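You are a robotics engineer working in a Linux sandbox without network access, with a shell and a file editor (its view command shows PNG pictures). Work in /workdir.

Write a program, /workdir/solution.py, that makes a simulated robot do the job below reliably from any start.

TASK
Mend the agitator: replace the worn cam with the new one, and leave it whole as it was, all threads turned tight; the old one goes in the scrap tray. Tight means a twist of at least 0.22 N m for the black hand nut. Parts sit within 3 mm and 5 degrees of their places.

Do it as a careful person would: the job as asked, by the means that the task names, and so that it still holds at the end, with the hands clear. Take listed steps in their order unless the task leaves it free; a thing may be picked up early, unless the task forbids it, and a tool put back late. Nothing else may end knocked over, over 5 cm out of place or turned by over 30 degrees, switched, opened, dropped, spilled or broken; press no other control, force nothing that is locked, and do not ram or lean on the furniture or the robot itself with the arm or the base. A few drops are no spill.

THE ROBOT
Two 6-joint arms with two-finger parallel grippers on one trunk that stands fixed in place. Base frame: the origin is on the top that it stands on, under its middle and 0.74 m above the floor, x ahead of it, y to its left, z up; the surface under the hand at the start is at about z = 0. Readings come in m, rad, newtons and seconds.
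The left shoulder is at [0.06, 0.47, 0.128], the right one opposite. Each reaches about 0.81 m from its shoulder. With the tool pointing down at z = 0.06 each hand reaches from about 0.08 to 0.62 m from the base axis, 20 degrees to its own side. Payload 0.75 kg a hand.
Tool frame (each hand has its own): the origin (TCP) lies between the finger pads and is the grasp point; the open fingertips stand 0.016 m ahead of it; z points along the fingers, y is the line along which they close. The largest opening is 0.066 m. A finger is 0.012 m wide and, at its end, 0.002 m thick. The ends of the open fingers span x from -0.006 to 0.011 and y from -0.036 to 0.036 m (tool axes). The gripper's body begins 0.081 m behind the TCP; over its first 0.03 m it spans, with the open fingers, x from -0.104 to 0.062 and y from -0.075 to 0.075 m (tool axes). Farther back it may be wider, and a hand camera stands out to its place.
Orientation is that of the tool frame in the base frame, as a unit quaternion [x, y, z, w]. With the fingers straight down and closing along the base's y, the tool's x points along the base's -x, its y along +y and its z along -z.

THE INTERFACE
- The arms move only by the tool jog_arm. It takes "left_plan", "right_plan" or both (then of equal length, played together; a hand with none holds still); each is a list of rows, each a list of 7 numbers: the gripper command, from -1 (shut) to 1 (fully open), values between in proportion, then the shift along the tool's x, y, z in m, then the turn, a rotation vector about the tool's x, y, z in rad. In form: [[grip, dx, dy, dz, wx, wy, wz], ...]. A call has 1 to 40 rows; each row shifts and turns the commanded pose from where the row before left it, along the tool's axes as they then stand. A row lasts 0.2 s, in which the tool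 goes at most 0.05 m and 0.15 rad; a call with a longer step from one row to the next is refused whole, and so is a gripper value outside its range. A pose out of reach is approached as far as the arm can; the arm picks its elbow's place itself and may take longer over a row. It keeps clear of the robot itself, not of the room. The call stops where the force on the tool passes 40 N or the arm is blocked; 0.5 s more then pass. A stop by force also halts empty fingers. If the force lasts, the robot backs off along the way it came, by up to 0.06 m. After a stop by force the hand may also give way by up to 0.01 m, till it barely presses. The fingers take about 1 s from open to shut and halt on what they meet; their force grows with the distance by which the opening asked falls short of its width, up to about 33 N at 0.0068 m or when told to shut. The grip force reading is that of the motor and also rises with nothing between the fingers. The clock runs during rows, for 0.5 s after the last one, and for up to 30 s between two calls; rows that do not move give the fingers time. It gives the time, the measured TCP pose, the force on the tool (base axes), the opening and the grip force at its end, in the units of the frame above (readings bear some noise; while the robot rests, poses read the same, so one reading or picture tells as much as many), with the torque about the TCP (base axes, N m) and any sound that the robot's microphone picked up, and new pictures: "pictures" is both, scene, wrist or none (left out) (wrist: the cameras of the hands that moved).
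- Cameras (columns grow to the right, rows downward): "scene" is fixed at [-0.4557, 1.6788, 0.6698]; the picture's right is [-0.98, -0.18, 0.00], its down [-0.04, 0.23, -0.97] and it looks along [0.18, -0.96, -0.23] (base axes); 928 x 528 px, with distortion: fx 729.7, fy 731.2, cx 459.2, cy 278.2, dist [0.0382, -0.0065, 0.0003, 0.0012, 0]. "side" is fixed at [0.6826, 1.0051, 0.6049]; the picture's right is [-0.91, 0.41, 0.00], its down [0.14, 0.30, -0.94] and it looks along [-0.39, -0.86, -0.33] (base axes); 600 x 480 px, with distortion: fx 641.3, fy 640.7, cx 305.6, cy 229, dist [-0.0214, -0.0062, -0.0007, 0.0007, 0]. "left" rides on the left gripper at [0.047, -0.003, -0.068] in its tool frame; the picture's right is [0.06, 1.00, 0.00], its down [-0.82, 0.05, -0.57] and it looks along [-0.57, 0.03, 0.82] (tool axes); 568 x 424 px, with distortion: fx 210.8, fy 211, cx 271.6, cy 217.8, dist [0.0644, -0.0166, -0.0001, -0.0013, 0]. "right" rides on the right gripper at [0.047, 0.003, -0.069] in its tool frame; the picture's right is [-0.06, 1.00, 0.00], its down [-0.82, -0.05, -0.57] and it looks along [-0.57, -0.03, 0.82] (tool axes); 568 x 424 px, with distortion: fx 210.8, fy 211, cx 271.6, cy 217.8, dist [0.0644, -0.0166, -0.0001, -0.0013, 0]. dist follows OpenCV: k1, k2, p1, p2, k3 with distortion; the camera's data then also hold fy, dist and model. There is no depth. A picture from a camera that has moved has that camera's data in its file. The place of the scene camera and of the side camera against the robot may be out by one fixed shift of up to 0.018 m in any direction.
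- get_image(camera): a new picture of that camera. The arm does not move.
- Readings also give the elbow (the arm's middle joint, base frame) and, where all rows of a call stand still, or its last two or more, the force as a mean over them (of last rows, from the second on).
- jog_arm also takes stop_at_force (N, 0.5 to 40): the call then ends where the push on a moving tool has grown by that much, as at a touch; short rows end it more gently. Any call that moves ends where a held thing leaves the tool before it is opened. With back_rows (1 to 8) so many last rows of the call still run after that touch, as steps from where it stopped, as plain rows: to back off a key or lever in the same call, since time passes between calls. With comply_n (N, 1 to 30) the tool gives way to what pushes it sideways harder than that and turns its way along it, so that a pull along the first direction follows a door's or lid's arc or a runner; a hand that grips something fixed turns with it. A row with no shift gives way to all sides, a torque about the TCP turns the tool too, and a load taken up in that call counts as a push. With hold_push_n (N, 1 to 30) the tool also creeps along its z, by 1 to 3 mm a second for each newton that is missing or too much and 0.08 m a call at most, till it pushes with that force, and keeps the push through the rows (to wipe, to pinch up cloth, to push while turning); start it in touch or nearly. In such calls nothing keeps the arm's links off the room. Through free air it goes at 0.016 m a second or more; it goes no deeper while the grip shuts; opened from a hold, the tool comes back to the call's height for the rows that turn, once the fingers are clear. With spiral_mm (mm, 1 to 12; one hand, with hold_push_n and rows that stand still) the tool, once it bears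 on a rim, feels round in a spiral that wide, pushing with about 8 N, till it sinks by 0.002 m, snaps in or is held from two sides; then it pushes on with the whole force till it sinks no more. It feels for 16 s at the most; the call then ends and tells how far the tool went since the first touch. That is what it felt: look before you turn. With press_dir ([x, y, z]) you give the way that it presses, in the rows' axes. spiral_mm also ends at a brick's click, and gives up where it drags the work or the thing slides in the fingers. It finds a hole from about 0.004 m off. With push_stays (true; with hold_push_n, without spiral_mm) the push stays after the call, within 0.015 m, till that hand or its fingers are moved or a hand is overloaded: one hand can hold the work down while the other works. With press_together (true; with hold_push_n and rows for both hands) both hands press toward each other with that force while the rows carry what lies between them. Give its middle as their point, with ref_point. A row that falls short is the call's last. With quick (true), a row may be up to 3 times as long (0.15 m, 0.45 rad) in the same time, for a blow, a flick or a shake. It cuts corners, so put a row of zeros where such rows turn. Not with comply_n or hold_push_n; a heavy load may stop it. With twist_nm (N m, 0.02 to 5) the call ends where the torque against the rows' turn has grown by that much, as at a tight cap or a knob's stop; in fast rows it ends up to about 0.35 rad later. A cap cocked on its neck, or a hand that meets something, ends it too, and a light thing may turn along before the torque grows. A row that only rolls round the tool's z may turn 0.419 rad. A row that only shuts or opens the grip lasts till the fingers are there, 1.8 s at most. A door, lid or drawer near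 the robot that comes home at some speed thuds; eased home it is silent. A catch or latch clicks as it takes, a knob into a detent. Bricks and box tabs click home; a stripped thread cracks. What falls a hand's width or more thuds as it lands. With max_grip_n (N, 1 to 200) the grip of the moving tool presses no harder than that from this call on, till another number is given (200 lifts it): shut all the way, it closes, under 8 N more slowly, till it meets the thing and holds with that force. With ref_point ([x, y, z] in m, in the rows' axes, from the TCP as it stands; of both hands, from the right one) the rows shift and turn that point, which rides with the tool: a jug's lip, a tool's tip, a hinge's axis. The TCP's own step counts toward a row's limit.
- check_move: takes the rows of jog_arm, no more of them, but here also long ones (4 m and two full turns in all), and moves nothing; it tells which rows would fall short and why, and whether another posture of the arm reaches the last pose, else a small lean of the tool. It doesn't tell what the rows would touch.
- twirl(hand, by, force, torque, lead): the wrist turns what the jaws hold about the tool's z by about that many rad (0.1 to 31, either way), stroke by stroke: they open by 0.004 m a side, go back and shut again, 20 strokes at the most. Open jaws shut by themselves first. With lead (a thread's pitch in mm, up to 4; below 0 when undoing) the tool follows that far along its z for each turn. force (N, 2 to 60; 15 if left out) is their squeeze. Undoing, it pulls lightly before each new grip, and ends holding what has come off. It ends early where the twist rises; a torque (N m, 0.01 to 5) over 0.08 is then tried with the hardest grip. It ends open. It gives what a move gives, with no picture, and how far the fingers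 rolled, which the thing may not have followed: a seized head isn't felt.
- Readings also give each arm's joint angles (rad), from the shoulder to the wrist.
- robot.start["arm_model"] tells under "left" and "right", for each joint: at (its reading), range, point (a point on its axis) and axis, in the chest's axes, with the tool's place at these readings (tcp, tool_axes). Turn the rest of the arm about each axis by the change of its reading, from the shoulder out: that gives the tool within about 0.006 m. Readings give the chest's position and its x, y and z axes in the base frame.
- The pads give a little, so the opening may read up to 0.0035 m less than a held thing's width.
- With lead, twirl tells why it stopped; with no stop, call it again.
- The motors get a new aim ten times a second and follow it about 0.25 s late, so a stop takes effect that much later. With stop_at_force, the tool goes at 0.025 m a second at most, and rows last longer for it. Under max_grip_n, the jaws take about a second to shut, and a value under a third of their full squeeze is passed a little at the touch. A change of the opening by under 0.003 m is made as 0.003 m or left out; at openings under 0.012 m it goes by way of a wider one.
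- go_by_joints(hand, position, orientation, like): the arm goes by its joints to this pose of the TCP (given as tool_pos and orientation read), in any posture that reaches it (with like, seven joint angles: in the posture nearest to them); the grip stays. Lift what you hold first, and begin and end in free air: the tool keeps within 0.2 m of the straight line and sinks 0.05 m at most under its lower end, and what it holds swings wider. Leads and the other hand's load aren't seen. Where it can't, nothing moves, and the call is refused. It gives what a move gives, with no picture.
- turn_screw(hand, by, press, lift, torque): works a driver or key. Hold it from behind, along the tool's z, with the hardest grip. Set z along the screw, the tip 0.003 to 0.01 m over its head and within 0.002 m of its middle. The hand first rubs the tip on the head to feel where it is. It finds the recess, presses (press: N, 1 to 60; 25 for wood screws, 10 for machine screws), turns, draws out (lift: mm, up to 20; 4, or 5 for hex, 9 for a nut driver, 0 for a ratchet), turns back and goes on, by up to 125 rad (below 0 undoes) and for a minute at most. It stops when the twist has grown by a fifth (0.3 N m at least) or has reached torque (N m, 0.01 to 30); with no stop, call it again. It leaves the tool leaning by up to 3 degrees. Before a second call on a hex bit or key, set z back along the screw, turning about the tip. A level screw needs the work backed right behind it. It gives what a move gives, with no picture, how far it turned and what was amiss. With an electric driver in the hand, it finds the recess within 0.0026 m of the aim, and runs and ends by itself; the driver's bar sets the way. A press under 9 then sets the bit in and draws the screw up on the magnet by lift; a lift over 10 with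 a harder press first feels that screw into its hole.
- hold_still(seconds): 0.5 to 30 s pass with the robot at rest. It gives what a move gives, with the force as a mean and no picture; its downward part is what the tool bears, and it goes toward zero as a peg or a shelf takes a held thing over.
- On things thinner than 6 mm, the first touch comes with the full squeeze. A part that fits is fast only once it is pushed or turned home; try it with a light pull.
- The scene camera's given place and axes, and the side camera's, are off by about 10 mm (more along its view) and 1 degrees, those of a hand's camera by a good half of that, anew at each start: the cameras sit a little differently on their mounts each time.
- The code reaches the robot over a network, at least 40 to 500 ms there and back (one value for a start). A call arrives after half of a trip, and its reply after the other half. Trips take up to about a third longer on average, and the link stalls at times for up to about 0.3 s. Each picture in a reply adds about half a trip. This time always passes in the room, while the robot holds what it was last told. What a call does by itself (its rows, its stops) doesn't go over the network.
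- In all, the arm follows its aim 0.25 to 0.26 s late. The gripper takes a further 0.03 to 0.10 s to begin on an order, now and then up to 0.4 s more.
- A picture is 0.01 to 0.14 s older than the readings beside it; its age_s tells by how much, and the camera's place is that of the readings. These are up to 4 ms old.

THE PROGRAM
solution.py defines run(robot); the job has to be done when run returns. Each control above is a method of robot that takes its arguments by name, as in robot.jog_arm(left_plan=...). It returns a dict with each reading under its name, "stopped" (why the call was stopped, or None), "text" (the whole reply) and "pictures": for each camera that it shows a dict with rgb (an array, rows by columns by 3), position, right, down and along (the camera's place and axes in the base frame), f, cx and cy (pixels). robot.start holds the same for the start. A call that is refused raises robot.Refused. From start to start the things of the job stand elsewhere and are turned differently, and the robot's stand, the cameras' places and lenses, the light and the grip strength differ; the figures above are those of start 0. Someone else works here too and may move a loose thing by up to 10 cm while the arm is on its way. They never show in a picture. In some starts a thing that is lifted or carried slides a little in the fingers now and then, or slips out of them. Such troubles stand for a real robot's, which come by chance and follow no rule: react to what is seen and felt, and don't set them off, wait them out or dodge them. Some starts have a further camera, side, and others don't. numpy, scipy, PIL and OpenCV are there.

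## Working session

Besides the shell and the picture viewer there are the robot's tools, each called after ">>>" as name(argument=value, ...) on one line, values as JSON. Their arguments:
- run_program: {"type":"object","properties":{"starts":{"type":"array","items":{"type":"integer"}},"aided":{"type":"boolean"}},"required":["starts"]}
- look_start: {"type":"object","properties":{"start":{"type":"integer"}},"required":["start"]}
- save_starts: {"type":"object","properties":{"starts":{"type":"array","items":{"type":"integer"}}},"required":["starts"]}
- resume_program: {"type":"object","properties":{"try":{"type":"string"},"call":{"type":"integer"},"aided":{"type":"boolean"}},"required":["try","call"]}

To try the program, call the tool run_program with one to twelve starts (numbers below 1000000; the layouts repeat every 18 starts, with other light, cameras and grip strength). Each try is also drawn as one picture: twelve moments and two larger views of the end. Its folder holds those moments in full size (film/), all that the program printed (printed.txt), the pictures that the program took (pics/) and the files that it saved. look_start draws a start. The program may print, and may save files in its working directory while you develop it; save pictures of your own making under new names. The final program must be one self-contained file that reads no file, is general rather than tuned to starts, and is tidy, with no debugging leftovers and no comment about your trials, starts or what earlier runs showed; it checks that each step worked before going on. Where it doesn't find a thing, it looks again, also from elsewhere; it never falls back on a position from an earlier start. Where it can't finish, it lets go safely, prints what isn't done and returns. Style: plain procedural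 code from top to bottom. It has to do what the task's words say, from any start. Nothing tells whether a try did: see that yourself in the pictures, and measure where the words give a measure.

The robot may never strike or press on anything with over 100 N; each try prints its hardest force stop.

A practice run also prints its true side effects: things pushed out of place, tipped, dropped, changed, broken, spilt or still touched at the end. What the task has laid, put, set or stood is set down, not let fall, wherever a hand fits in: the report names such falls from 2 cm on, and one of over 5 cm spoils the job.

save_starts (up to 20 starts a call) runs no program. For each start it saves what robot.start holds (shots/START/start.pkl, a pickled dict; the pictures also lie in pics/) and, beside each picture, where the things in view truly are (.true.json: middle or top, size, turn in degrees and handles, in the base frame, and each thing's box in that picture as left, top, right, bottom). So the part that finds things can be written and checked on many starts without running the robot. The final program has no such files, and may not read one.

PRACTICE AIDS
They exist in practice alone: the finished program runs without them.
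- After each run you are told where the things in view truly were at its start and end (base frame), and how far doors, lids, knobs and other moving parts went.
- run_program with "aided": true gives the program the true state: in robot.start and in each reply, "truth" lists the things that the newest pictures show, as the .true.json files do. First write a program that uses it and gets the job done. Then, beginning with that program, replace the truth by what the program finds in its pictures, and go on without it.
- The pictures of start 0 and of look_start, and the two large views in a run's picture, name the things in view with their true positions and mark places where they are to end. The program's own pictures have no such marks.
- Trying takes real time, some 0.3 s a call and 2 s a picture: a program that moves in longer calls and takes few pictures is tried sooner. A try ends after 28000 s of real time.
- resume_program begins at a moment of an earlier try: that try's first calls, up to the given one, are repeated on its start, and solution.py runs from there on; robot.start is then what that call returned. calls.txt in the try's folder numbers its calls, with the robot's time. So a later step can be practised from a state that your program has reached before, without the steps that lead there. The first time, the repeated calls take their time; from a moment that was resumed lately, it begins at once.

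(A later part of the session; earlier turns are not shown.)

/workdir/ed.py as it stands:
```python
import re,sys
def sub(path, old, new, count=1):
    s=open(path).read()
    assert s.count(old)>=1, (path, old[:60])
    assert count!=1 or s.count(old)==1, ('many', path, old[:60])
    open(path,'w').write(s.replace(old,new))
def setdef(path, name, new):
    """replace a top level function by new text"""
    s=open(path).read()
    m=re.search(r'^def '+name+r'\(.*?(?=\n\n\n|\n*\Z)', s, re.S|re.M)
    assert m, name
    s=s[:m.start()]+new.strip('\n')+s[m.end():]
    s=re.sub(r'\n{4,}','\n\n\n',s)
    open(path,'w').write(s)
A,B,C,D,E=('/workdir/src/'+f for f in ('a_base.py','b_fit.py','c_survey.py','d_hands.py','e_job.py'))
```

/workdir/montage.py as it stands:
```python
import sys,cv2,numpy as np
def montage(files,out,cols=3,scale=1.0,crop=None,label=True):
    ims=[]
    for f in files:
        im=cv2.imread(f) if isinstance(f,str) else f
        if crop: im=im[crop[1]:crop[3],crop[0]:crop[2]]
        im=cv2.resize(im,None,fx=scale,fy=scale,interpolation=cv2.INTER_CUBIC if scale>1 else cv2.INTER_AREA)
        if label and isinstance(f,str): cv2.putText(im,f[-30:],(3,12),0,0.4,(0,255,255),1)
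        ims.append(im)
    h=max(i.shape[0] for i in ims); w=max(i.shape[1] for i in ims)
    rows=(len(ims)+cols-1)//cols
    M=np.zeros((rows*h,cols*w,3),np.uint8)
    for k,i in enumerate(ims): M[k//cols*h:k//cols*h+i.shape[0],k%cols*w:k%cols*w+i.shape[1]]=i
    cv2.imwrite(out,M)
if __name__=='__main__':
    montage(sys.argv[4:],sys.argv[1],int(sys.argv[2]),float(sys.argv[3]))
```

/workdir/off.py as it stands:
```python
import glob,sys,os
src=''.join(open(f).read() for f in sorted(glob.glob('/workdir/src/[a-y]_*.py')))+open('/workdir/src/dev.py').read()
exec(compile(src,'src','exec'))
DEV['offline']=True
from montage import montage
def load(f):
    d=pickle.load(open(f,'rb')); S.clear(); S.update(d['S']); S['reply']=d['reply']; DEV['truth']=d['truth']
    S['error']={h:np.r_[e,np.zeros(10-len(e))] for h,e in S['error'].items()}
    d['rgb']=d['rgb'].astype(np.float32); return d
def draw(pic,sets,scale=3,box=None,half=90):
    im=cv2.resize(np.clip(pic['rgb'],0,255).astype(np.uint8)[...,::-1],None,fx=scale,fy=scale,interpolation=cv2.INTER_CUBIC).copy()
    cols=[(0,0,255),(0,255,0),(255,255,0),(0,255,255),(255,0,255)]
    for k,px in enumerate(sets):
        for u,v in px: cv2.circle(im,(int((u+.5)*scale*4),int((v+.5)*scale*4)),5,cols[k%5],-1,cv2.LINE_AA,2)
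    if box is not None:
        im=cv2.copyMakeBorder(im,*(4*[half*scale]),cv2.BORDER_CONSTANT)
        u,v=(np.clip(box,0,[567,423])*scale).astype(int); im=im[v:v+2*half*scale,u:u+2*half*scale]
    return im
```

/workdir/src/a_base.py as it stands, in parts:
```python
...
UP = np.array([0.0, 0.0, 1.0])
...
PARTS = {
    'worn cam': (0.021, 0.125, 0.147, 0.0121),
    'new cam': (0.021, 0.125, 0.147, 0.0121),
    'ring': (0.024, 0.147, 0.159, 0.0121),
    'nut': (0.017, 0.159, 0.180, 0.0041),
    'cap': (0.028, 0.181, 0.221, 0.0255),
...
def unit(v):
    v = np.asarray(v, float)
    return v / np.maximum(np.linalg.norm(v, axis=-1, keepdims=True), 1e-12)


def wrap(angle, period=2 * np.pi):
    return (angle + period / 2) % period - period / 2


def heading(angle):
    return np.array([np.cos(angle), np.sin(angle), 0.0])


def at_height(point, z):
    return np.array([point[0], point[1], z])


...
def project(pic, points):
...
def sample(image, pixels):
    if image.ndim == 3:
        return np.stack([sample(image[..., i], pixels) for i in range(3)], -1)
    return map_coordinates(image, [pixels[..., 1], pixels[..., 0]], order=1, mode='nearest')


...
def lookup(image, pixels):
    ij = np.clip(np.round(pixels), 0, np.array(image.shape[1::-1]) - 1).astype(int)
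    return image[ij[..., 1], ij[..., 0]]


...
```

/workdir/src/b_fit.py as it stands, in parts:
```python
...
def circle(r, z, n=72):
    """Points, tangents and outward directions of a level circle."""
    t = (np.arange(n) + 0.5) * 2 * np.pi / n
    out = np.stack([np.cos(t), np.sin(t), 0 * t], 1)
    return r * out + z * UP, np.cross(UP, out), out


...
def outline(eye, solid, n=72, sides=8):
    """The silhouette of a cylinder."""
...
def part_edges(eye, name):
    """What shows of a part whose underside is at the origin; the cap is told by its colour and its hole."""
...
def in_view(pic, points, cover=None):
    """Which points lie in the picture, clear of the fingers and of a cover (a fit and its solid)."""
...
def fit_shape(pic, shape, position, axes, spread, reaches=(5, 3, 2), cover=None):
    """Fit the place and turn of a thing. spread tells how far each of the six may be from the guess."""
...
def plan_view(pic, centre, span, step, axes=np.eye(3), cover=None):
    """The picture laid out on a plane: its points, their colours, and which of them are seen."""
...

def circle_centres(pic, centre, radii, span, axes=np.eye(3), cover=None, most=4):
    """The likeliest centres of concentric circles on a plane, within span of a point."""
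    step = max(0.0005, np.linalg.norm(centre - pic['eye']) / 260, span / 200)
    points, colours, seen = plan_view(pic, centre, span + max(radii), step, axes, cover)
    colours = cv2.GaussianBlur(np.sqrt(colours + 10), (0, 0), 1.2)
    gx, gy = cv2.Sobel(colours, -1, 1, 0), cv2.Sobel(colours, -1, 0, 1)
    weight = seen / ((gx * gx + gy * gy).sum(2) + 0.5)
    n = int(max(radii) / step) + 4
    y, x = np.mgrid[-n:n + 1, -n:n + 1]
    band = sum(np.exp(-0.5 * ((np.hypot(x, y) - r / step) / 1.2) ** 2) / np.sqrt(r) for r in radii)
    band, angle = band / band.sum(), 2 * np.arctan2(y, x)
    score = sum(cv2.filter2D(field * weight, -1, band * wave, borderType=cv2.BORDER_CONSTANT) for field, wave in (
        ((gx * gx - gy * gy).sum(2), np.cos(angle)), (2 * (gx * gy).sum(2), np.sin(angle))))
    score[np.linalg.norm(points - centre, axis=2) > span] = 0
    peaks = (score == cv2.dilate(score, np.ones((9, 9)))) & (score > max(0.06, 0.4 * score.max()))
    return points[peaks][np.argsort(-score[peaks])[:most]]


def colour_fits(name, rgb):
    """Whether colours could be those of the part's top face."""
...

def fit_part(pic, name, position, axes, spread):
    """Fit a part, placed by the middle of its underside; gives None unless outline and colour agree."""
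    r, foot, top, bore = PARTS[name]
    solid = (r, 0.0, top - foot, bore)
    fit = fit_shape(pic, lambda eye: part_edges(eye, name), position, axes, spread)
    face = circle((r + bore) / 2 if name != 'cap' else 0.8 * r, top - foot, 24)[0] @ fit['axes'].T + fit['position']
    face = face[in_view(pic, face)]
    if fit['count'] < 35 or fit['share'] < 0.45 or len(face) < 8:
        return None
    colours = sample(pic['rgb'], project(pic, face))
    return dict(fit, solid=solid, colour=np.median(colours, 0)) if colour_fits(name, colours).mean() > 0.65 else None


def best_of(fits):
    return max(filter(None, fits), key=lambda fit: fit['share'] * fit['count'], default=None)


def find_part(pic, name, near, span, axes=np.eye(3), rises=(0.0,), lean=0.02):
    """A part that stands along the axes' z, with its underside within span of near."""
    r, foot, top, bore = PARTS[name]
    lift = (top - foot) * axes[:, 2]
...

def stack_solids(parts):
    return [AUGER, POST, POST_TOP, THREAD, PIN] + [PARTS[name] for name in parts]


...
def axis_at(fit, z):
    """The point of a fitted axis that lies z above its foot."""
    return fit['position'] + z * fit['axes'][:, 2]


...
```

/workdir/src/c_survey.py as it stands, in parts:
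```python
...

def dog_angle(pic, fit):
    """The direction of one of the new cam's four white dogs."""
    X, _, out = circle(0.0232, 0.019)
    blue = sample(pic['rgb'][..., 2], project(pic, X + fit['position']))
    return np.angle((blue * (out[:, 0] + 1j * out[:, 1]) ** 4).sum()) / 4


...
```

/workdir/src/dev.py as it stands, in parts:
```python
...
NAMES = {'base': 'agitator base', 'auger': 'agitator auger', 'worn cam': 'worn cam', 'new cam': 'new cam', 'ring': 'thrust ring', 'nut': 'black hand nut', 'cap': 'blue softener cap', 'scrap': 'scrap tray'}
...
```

```bash
cd /workdir && grep "TROUBLE\|GAVE" runs/024_start*/dbg.txt | cut -c9-170; cat > t7.py <<'E'
exec(open('off.py').read())
for run in sorted(glob.glob('runs/024_start*')):
    d=pickle.load(open(sorted(glob.glob(run+'/p*.pkl'))[-1],'rb'))['truth']
    ks={l.split('DROP ')[1].split(' [')[0][:-2]:l.split('DROP ')[1].split(' [')[0][-1] for l in open(run+'/dbg.txt') if 'DROP' in l}
    b=np.array(d['agitator base']['centre'][:2])
    print(run[-2:], ' | '.join(f"{n} k{ks.get(n)} {[round(v*1000) for v in d[NAMES[n]]['centre']]} t{d[NAMES[n]]['tilt']} d{np.linalg.norm(d[NAMES[n]]['centre'][:2]-b)*1000:.0f}" for n in PARTS))
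E
python3 t7.py
```

```text
41 worn cam k0 [190, -241, 23] t70 d123 | new cam k0 [51, 149, 11] t0 d297 | ring k3 [14, -176, 23] t90 d176 | nut k1 [244, -239, 11] t0 d137 | cap k2 [150, -272, 20] t0 d157
42 worn cam k2 [134, -98, 11] t180 d163 | new cam k1 [251, 119, 21] t90 d106 | ring k3 [149, 130, 6] t180 d157 | nut k1 [372, 104, 16] t90 d149 | cap k2 [187, 107, 27] t90 d115
45 worn cam k1 [132, -111, 20] t151 d126 | new cam k1 [295, 285, 16] t0 d306 | ring k2 [57, -86, 6] t0 d165 | nut k2 [-37, -150, 11] t180 d278 | cap k1 [169, -150, 20] t0 d148
47 worn cam k0 [154, -155, 20] t90 d113 | new cam k0 [238, 187, 17] t178 d243 | ring k2 [106, -126, 6] t180 d122 | nut k0 [241, -142, 15] t17 d95 | cap k1 [214, -177, 28] t90 d123
49 worn cam k3 [262, 30, 136] t0 d0 | new cam k2 [245, 335, 16] t0 d305 | ring k3 [262, 30, 153] t0 d0 | nut k3 [116, 132, 92] t1 d178 | cap k0 [3, 344, 27] t90 d407
51 worn cam k1 [191, -295, 11] t0 d269 | new cam k1 [101, 248, 11] t180 d307 | ring k3 [153, -111, 6] t180 d115 | nut k2 [83, -276, 11] t180 d289 | cap k1 [93, -337, 27] t90 d338
52 worn cam k0 [242, -153, 21] t90 d163 | new cam k2 [-17, -88, 11] t180 d245 | ring k0 [158, 223, 11] t180 d222 | nut k0 [316, 23, 16] t90 d108 | cap k3 [98, 174, 20] t0 d201
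```

```bash
cd /workdir && grep -l "held new cam.*-20\.9" runs/023_start*/dbg.txt; grep -h "held new cam" $(grep -l "held new cam.*-20\.9" runs/023_start*/dbg.txt) | cut -c1-100; cat > t8.py <<'E'
exec(open('off.py').read())
CL=[]
for run in sorted(glob.glob('runs/024_start*')):
    calls={int(l[1:].split()[0]):l.split('CLOSE ')[1].split(':')[0] for l in open(run+'/dbg.txt') if 'CLOSE' in l}
    for f in sorted(glob.glob(run+'/p*.pkl')):
        d=pickle.load(open(f,'rb'))
        if d['calls'] in calls:
            n=calls[d['calls']]; n=n[:len(n)//2]
            CL.append((f,n,d['truth'][NAMES[n]]))
pickle.dump(CL,open('close.pkl','wb'))
ims=[]
for f,n,t in sorted(CL,key=lambda c:(c[1],c[2]['tilt'])):
    pic=load(f); px=project(pic,np.array(t['centre']))
    im=draw(pic,[],scale=3,box=px,half=29)
    cv2.putText(im,f"{f[14:16]} {n} t{t['tilt']}",(2,12),0,.42,(0,0,255),1); ims.append(im)
print(len(ims)); montage(ims,'v/a.png',7,1)
E
python3 t8.py
```

```text
34
```

View /workdir/v/a.png

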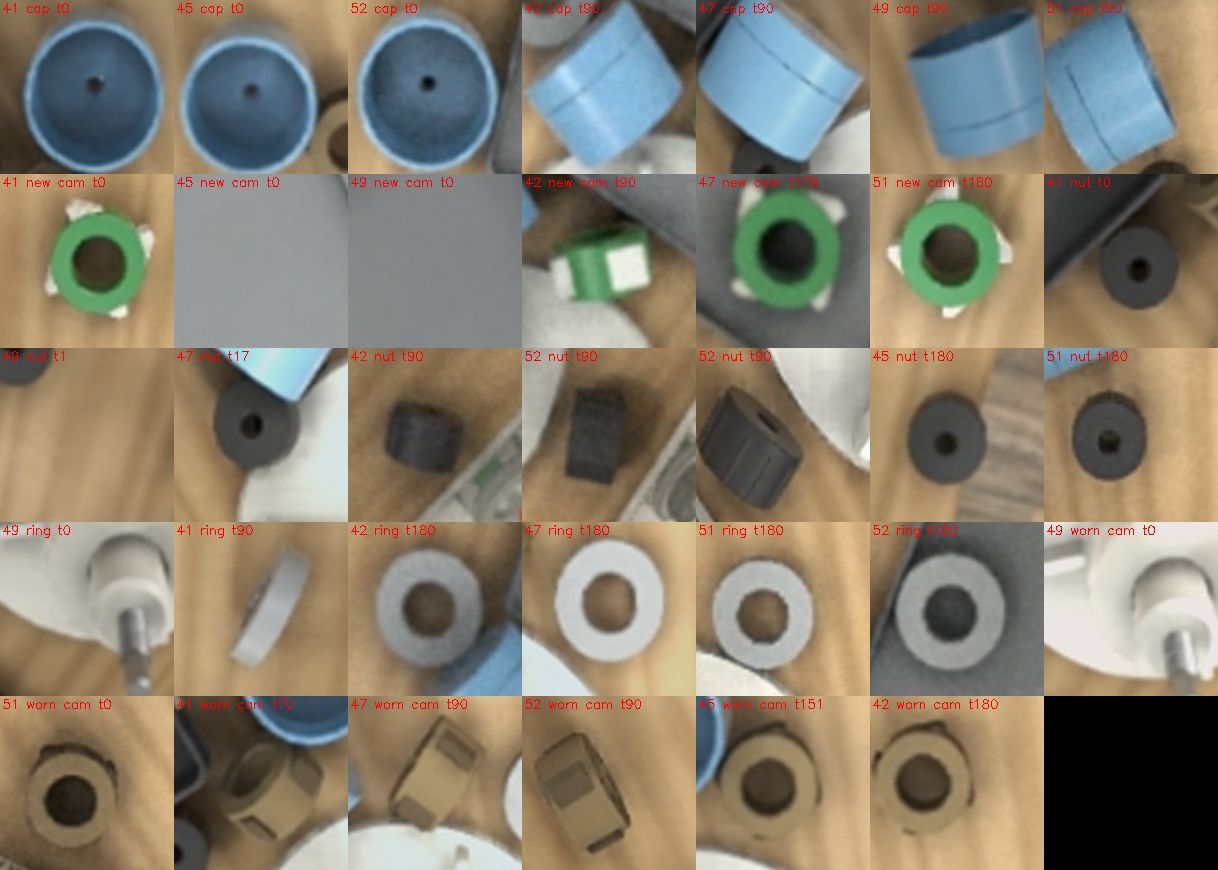

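```bash
cd /workdir
python3 - <<'EOF'
exec(open('/workdir/ed.py').read())
setdef(B,'circle_centres','''
def edge_field(colours):
    """Each pixel's edge as a complex number: its size is the sureness, its angle twice that of the normal."""
    colours = cv2.GaussianBlur(np.sqrt(colours + 10), (0, 0), 1.2)
    change = cv2.Sobel(colours, -1, 1, 0) + 1j * cv2.Sobel(colours, -1, 0, 1)
    return (change ** 2).sum(2) / ((np.abs(change) ** 2).sum(2) + 0.5)


def circle_centres(pic, centre, radii, span, axes=np.eye(3), cover=None, most=4):
    """The likeliest centres of concentric circles on a plane, within span of a point."""
    step = max(0.0005, np.linalg.norm(centre - pic['eye']) / 260, span / 200)
    points, colours, seen = plan_view(pic, centre, span + max(radii), step, axes, cover)
    field = edge_field(colours) * seen
    n = int(max(radii) / step) + 4
    y, x = np.mgrid[-n:n + 1, -n:n + 1]
    band = sum(np.exp(-0.5 * ((np.hypot(x, y) - r / step) / 1.2) ** 2) / np.sqrt(r) for r in radii)
    wave = band / band.sum() * np.exp(2j * np.arctan2(y, x))
    score = sum(cv2.filter2D(part(field).copy(), -1, part(wave).copy(), borderType=cv2.BORDER_CONSTANT)
                for part in (np.real, np.imag))
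    score[np.linalg.norm(points - centre, axis=2) > span] = 0
    peaks = (score == cv2.dilate(score, np.ones((9, 9)))) & (score > max(0.06, 0.4 * score.max()))
    return points[peaks][np.argsort(-score[peaks])[:most]]
''')
setdef(B,'fit_part','''
def fit_part(pic, name, position, axes, spread):
    """Fit a part, placed by the middle of its underside; gives None unless outline and colour agree."""
    r, foot, top, bore = PARTS[name]
    height = top - foot
    fit = fit_shape(pic, lambda eye: part_edges(eye, name), position, axes, spread)
    eye = (pic['eye'] - fit['position']) @ fit['axes']
    if eye[2] - height > 0.6 * np.hypot(eye[0], eye[1]):
        face, least = circle((r + bore) / 2 if name != 'cap' else 0.8 * r, height, 24)[0], 0.65
    else:
        face, least = np.vstack([circle(r, z * height, 24)[0] for z in (0.15, 0.5, 0.85)]), 0.5
        face = face[face[:, :2] @ unit(eye[:2]) > 0.5 * r]
    face = face @ fit['axes'].T + fit['position']
    face = face[in_view(pic, face)]
    if fit['count'] < 30 or fit['share'] < 0.45 or len(face) < 8:
        return None
    colours = sample(pic['rgb'], project(pic, face))
    fit['colour'] = np.median(colours, 0)  # dev
    return dict(fit, solid=(r, 0.0, height, bore)) if colour_fits(name, colours).mean() > least else None
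''')
sub(B,"def stack_solids(parts):",'''def lying_guesses(pic, name, near, span):
    """Likely poses of a part on its side, by how well the picture's edges run along its outline."""
    r, foot, top, _ = PARTS[name]
    points, colours, seen = plan_view(pic, at_height(near, r), span, 0.002)
    points = points[seen & (cv2.dilate(colour_fits(name, colours).astype(np.uint8), np.ones((7, 7))) > 0)]
    field, half = edge_field(pic['rgb']), np.linspace(-0.5, 0.5, 7)
    around = np.pi * np.r_[half, [0.5] * 3, -half, [-0.5] * 3, -1 - half][:, None, None]
    lengthwise = (top - foot) / 2 * np.r_[[1] * 7, 0.5, 0, -0.5, [-1] * 7, -0.5, 0, 0.5, [1] * 7][:, None, None]
    rated = []
    for angle in np.radians(np.arange(0, 360, 10)):
        axis = heading(angle)
        middles = points[(pic['eye'] - points) @ axis > 0]
        across = unit(np.cross(axis, pic['eye'] - middles))
        line = project(pic, middles + lengthwise * axis
                       + r * (np.sin(around) * across + np.cos(around) * np.cross(across, axis)))
        piece = np.diff(line, axis=0) @ [1, 1j]
        match = -(lookup(field, (line[1:] + line[:-1]) / 2) * piece.conj() ** 2).real / (np.abs(piece) + 1e-6)
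        rated.append(np.c_[match.sum(0) / np.abs(piece).sum(0), middles, 0.03 * axis + 0 * middles])
    rated = np.vstack(rated)
    for _ in range(6):
        if len(rated):
            best = rated[np.argmax(rated[:, 0])]
            rated = rated[np.linalg.norm(rated[:, 1:] - best[1:], axis=1) > 0.012]
            axis = unit(best[4:])
            yield best[1:4] - (top - foot) / 2 * axis, np.array([UP, np.cross(axis, UP), axis]).T


def dog_angle(pic, fit, radius=0.0232):
    """The direction of one of the new cam's four white dogs."""
    X, _, out = circle(radius, 0.019)
    blue = sample(pic['rgb'][..., 2], project(pic, X + fit['position']))
    return np.angle((blue * (out[:, 0] + 1j * out[:, 1]) ** 4).sum()) / 4


def upside_down(pic, name, fit):
    """The cap is dark inside, and the new cam's dogs slant one way; the other parts are alike both ways up."""
    if name == 'cap':
        inner, *rim = (np.median(sample(pic['rgb'][..., 2], project(pic, circle(r, fit['solid'][2])[0] + fit['position'])))
                       for r in (0.015, 0.025, 0.026, 0.027))
        fit['tell'] = inner / max(rim)  # dev
        return inner > 0.85 * max(rim)
    fit['tell'] = np.degrees(wrap(dog_angle(pic, fit, 0.0255) - dog_angle(pic, fit, 0.022), np.pi / 2))  # dev
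    return name == 'new cam' and wrap(dog_angle(pic, fit, 0.0255) - dog_angle(pic, fit, 0.022), np.pi / 2) > 0


def find_fallen(pic, name, near, span):
    """A part that stands either way up, leans or lies on its side; its fit also tells its middle."""
    lying = [fit_part(pic, name, position, axes, (0.004, 0.01, 0.01, 0.2, 0.1, 1e-5))
             for position, axes in lying_guesses(pic, name, near, span)]
    fit = best_of(lying + [find_part(pic, name, near, span, lean=0.15)])
    if fit:
        fit['middle'] = axis_at(fit, fit['solid'][2] / 2)
        if fit['axes'][2, 2] > 0.7 and upside_down(pic, name, fit):
            fit.update(position=axis_at(fit, fit['solid'][2]), axes=fit['axes'] * [1, -1, -1])
    return fit


def stack_solids(parts):''')
setdef(C,'dog_angle','')
EOF
cat > t9.py <<'E'
exec(open('off.py').read())
import time
from multiprocessing import Pool
def one(c):
    f,n,t=c; pic=load(f); t0=time.time(); c=np.array(t['centre'])
    fit=find_fallen(pic,n,at_height(c+[.03,-.04,0],0),.17)
    if not fit: return f"{f[14:16]} {n} t{t['tilt']} NONE {time.time()-t0:.1f}s"
    return f"{f[14:16]} {n} t{t['tilt']} -> t{np.degrees(np.arccos(fit['axes'][2,2])):.0f} d{(fit['middle']-c)*1e3} sh {fit['share']:.2f} n {fit['count']} tell {fit.get('tell',0):.2f} {time.time()-t0:.1f}s"
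CL=[c for c in pickle.load(open('close.pkl','rb')) if not (c[0][14:16]=='49' and c[1]!='cap') and not (c[0][14:16]=='45' and c[1]=='new cam')]
np.set_printoptions(precision=0)
cv2.setNumThreads(0)
with Pool(4) as p: print('\n'.join(p.map(one,sorted(CL,key=lambda c:(c[1],c[2]['tilt'])))))
E
nproc; OMP_NUM_THREADS=1 python3 t9.py
```

```text
2
41 cap t0 -> t173 d[-1.  3.  2.] sh 0.85 n 92 tell 0.91 0.4s
45 cap t0 -> t1 d[6. 1. 2.] sh 0.85 n 92 tell 0.61 0.5s
52 cap t0 -> t1 d[-4. -1.  1.] sh 0.83 n 90 tell 0.56 0.6s
42 cap t90 -> t94 d[-2. -2.  0.] sh 0.82 n 72 tell 0.00 0.5s
47 cap t90 -> t94 d[ 1. -4. -1.] sh 0.75 n 66 tell 0.00 0.6s
49 cap t90 -> t90 d[10. -3. -2.] sh 0.97 n 85 tell 0.00 0.5s
51 cap t90 -> t90 d[11. -1. -3.] sh 0.91 n 80 tell 0.00 0.6s
41 new cam t0 -> t9 d[ 5. -1. -4.] sh 0.94 n 115 tell -2.19 0.4s
42 new cam t90 NONE 0.3s
47 new cam t178 -> t5 d[-2.  4. -6.] sh 0.94 n 117 tell -1.68 0.5s
51 new cam t180 -> t7 d[-5.  2. -4.] sh 0.96 n 117 tell -0.68 0.4s
41 nut t0 -> t1 d[-2.  2. -1.] sh 0.78 n 97 tell -22.33 1.1s
47 nut t17 -> t8 d[ 2. -6. -5.] sh 0.68 n 79 tell 10.04 0.8s
42 nut t90 -> t91 d[-4. -4. -0.] sh 0.91 n 67 tell 0.00 0.9s
52 nut t90 -> t91 d[-5. -4. -1.] sh 0.85 n 61 tell 0.00 0.7s
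52 nut t90 -> t90 d[13. -3. -1.] sh 0.83 n 106 tell 0.00 0.9s
45 nut t180 -> t3 d[5. 2. 1.] sh 0.84 n 102 tell -5.35 0.8s
51 nut t180 -> t5 d[10. -3.  4.] sh 0.81 n 97 tell 0.18 0.9s
41 ring t90 -> t90 d[-2. -1. -0.] sh 0.98 n 65 tell 0.00 1.0s
42 ring t180 -> t4 d[-3. -1. -4.] sh 1.00 n 124 tell -8.24 2.1s
47 ring t180 -> t5 d[ 0. -3. -4.] sh 1.00 n 117 tell -15.58 1.3s
51 ring t180 -> t9 d[11.  0. -6.] sh 0.94 n 110 tell -9.12 1.3s
52 ring t180 -> t6 d[-3. -3. -5.] sh 1.00 n 122 tell 30.58 1.8s
51 worn cam t0 -> t12 d[13.  1. -9.] sh 0.95 n 117 tell 22.28 1.2s
41 worn cam t70 -> t92 d[28. 26. -2.] sh 0.64 n 47 tell 0.00 1.5s
47 worn cam t90 -> t91 d[-1. -4.  0.] sh 0.66 n 49 tell 0.00 0.9s
52 worn cam t90 -> t90 d[11. -3. -1.] sh 0.84 n 62 tell 0.00 1.0s
45 worn cam t151 -> t9 d[  9.  -0. -13.] sh 0.76 n 103 tell -7.94 0.5s
42 worn cam t180 -> t10 d[16. -4. -4.] sh 0.90 n 105 tell -30.35 0.7s
```

```bash
cd /workdir
cat > t10.py <<'E'
exec(open('off.py').read())
rows=[]; SAM=[]
for run in ('runs/024_start41','runs/024_start42','runs/024_start47','runs/024_start51','runs/024_start52'):
    fs=sorted(glob.glob(run+'/p*.pkl')); t=load(fs[-1])['truth']['new cam']; c=np.array(t['centre'])
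    drop=max(int(l[1:].split()[0]) for l in open(run+'/dbg.txt') if 'DROP' in l)
    k=0
    for f in fs:
        pic=load(f)
        if pic['calls']>drop and in_view(pic,c+circle(.03,0,8)[0]).all():
            SAM.append((f,t)); k+=1
            if k<=4:
                im=draw(pic,[],scale=4,box=project(pic,c),half=24); cv2.putText(im,f"{run[-2:]} t{t['tilt']}",(2,12),0,.45,(0,0,255),1); rows.append(im)
pickle.dump(SAM,open('cams.pkl','wb')); print(len(SAM))
f=[f for f in sorted(glob.glob('runs/023_start20/p*.pkl')) if (lambda d: d['S']['held'].get('left',{}).get('name')=='new cam')(pickle.load(open(f,'rb')))][0]
pic=load(f); rows.append(cv2.resize(draw(pic,[],scale=2,box=np.array([272,205]),half=80),(192,192)))
montage(rows,'v/a.png',6,1)
E
python3 t10.py
```

```text
55
```

View /workdir/v/a.png

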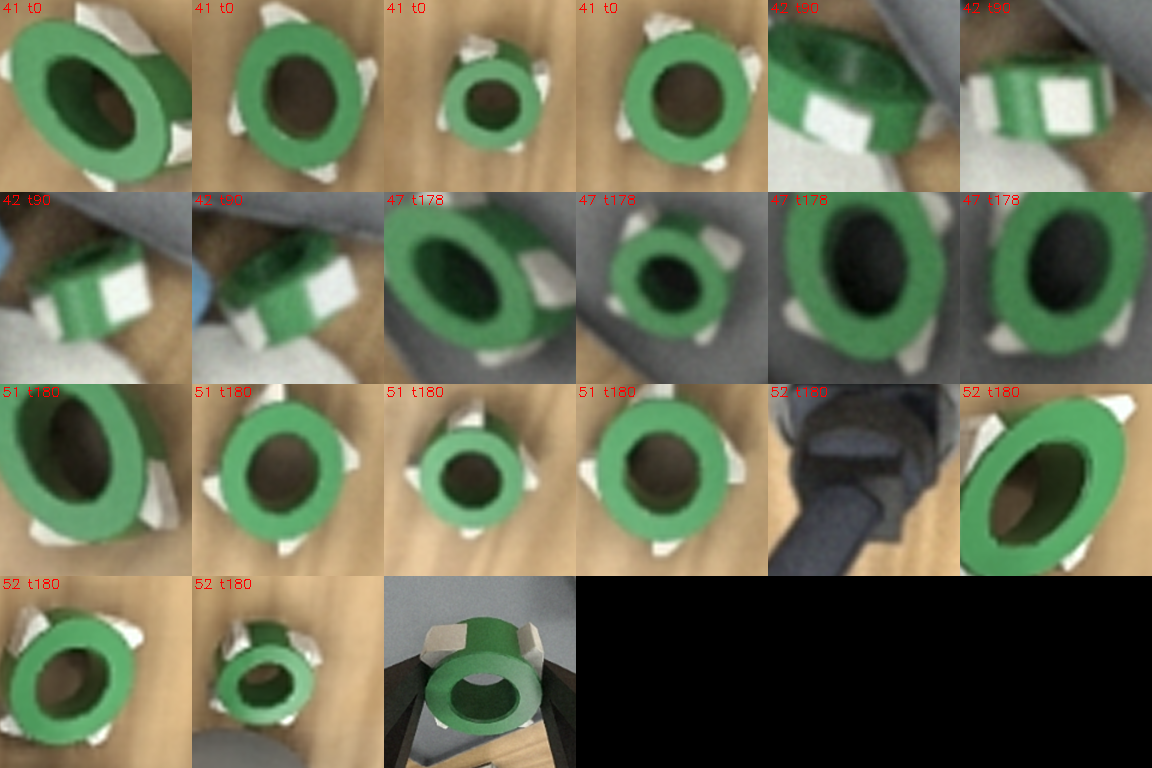

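```bash
cd /workdir && wc -l src/*.py && cat mk.sh ed.py f1.py h2.py
```

```text
  469 src/a_base.py
  356 src/b_fit.py
  168 src/c_survey.py
  422 src/d_hands.py
   45 src/dev.py
  118 src/e_job.py
 1578 total
#!/bin/bash
# mk.sh script.py : dev build
cd /workdir; cat src/[a-y]_*.py src/dev.py $1 > solution.py; python3 -m py_compile solution.py
import re,sys
def sub(path, old, new, count=1):
    s=open(path).read()
    assert s.count(old)>=1, (path, old[:60])
    assert count!=1 or s.count(old)==1, ('many', path, old[:60])
    open(path,'w').write(s.replace(old,new))
def setdef(path, name, new):
    """replace a top level function by new text"""
    s=open(path).read()
    m=re.search(r'^def '+name+r'\(.*?(?=\n\n\n|\n*\Z)', s, re.S|re.M)
    assert m, name
    s=s[:m.start()]+new.strip('\n')+s[m.end():]
    s=re.sub(r'\n{4,}','\n\n\n',s)
    open(path,'w').write(s)
A,B,C,D,E=('/workdir/src/'+f for f in ('a_base.py','b_fit.py','c_survey.py','d_hands.py','e_job.py'))
def run(robot):
    try:
        get_ready(robot)
        work()
        note('DONE')
    except Exception as t:
        import traceback
        note('GAVE UP', traceback.format_exc()[-700:])
        print('gave up', t)
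def drop_step(hand, name):
    make_ready(hand)
    if name in S['on'] or (name == 'new cam' and name not in S['place']):
        if name == 'new cam':
            look_at_stack(hand)
        fetch(hand, name)
        k = RNG.integers(4)
        b, spot = before_stack(hand), S['spots'][0]
        where = [0.5 * (b + at_height(S['stack'][hand]['position'], CLEAR + .01)), b, 0.5 * (b + spot + 0.1 * UP), spot + 0.08 * UP][k]
        move(hand, carry_pose(hand, at_height(pose(hand)[0], max(.12, pose(hand)[0][2] - .025))), carry_pose(hand, b))
        move(hand, carry_pose(hand, where))
        del S['held'][hand]
        set_grip(hand, OPENING)
        call('hold_still', seconds=3)
        photo(hand)
        note('DROP', name, k, where * 1e3, tr(name))


def run(robot):
    global RNG
    try:
        get_ready(robot)
        RNG = np.random.default_rng(int(S['stack']['left']['position'][0] * 1e7))
        w = S['worker']
        for hand, name in ((w, 'cap'), (w, 'nut'), (w, 'ring'), ('right', 'worn cam'), ('left', 'new cam')):
            attempt(drop_step, hand, name)
        let_go_of_agitator()
        save_state()
        for hand in HANDS:
            for x, y in ((0.3, 0.42), (0.25, 0.28), (0.32, 0.15), (0.33, 0.0), (0.2, 0.1), (0.1, 0.1), (0.06, 0.22), (0.1, 0.32)):
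                move(hand, view_pose(hand, np.array([x, y * SIDE[hand], 0]), 0.04, 0.28))
                photo(hand)
            for name in PARTS:
                c = np.array(DEV['truth'][NAMES[name]]['centre'])
                if c[2] > -0.02 and c[1] * SIDE[hand] > -0.03 and c[0] < .42 and np.linalg.norm(c[:2]) > .13:
                    move(hand, view_pose(hand, c, 0.02, 0.25))
                    photo(hand)
                    note('CLOSE', name, tr(name))
            go_to_rest(hand)
        note('DONE', tr(*PARTS, 'base'))
    except Exception as t:
        import traceback
        note('GAVE UP', traceback.format_exc()[-700:])
        print('gave up', t)
```

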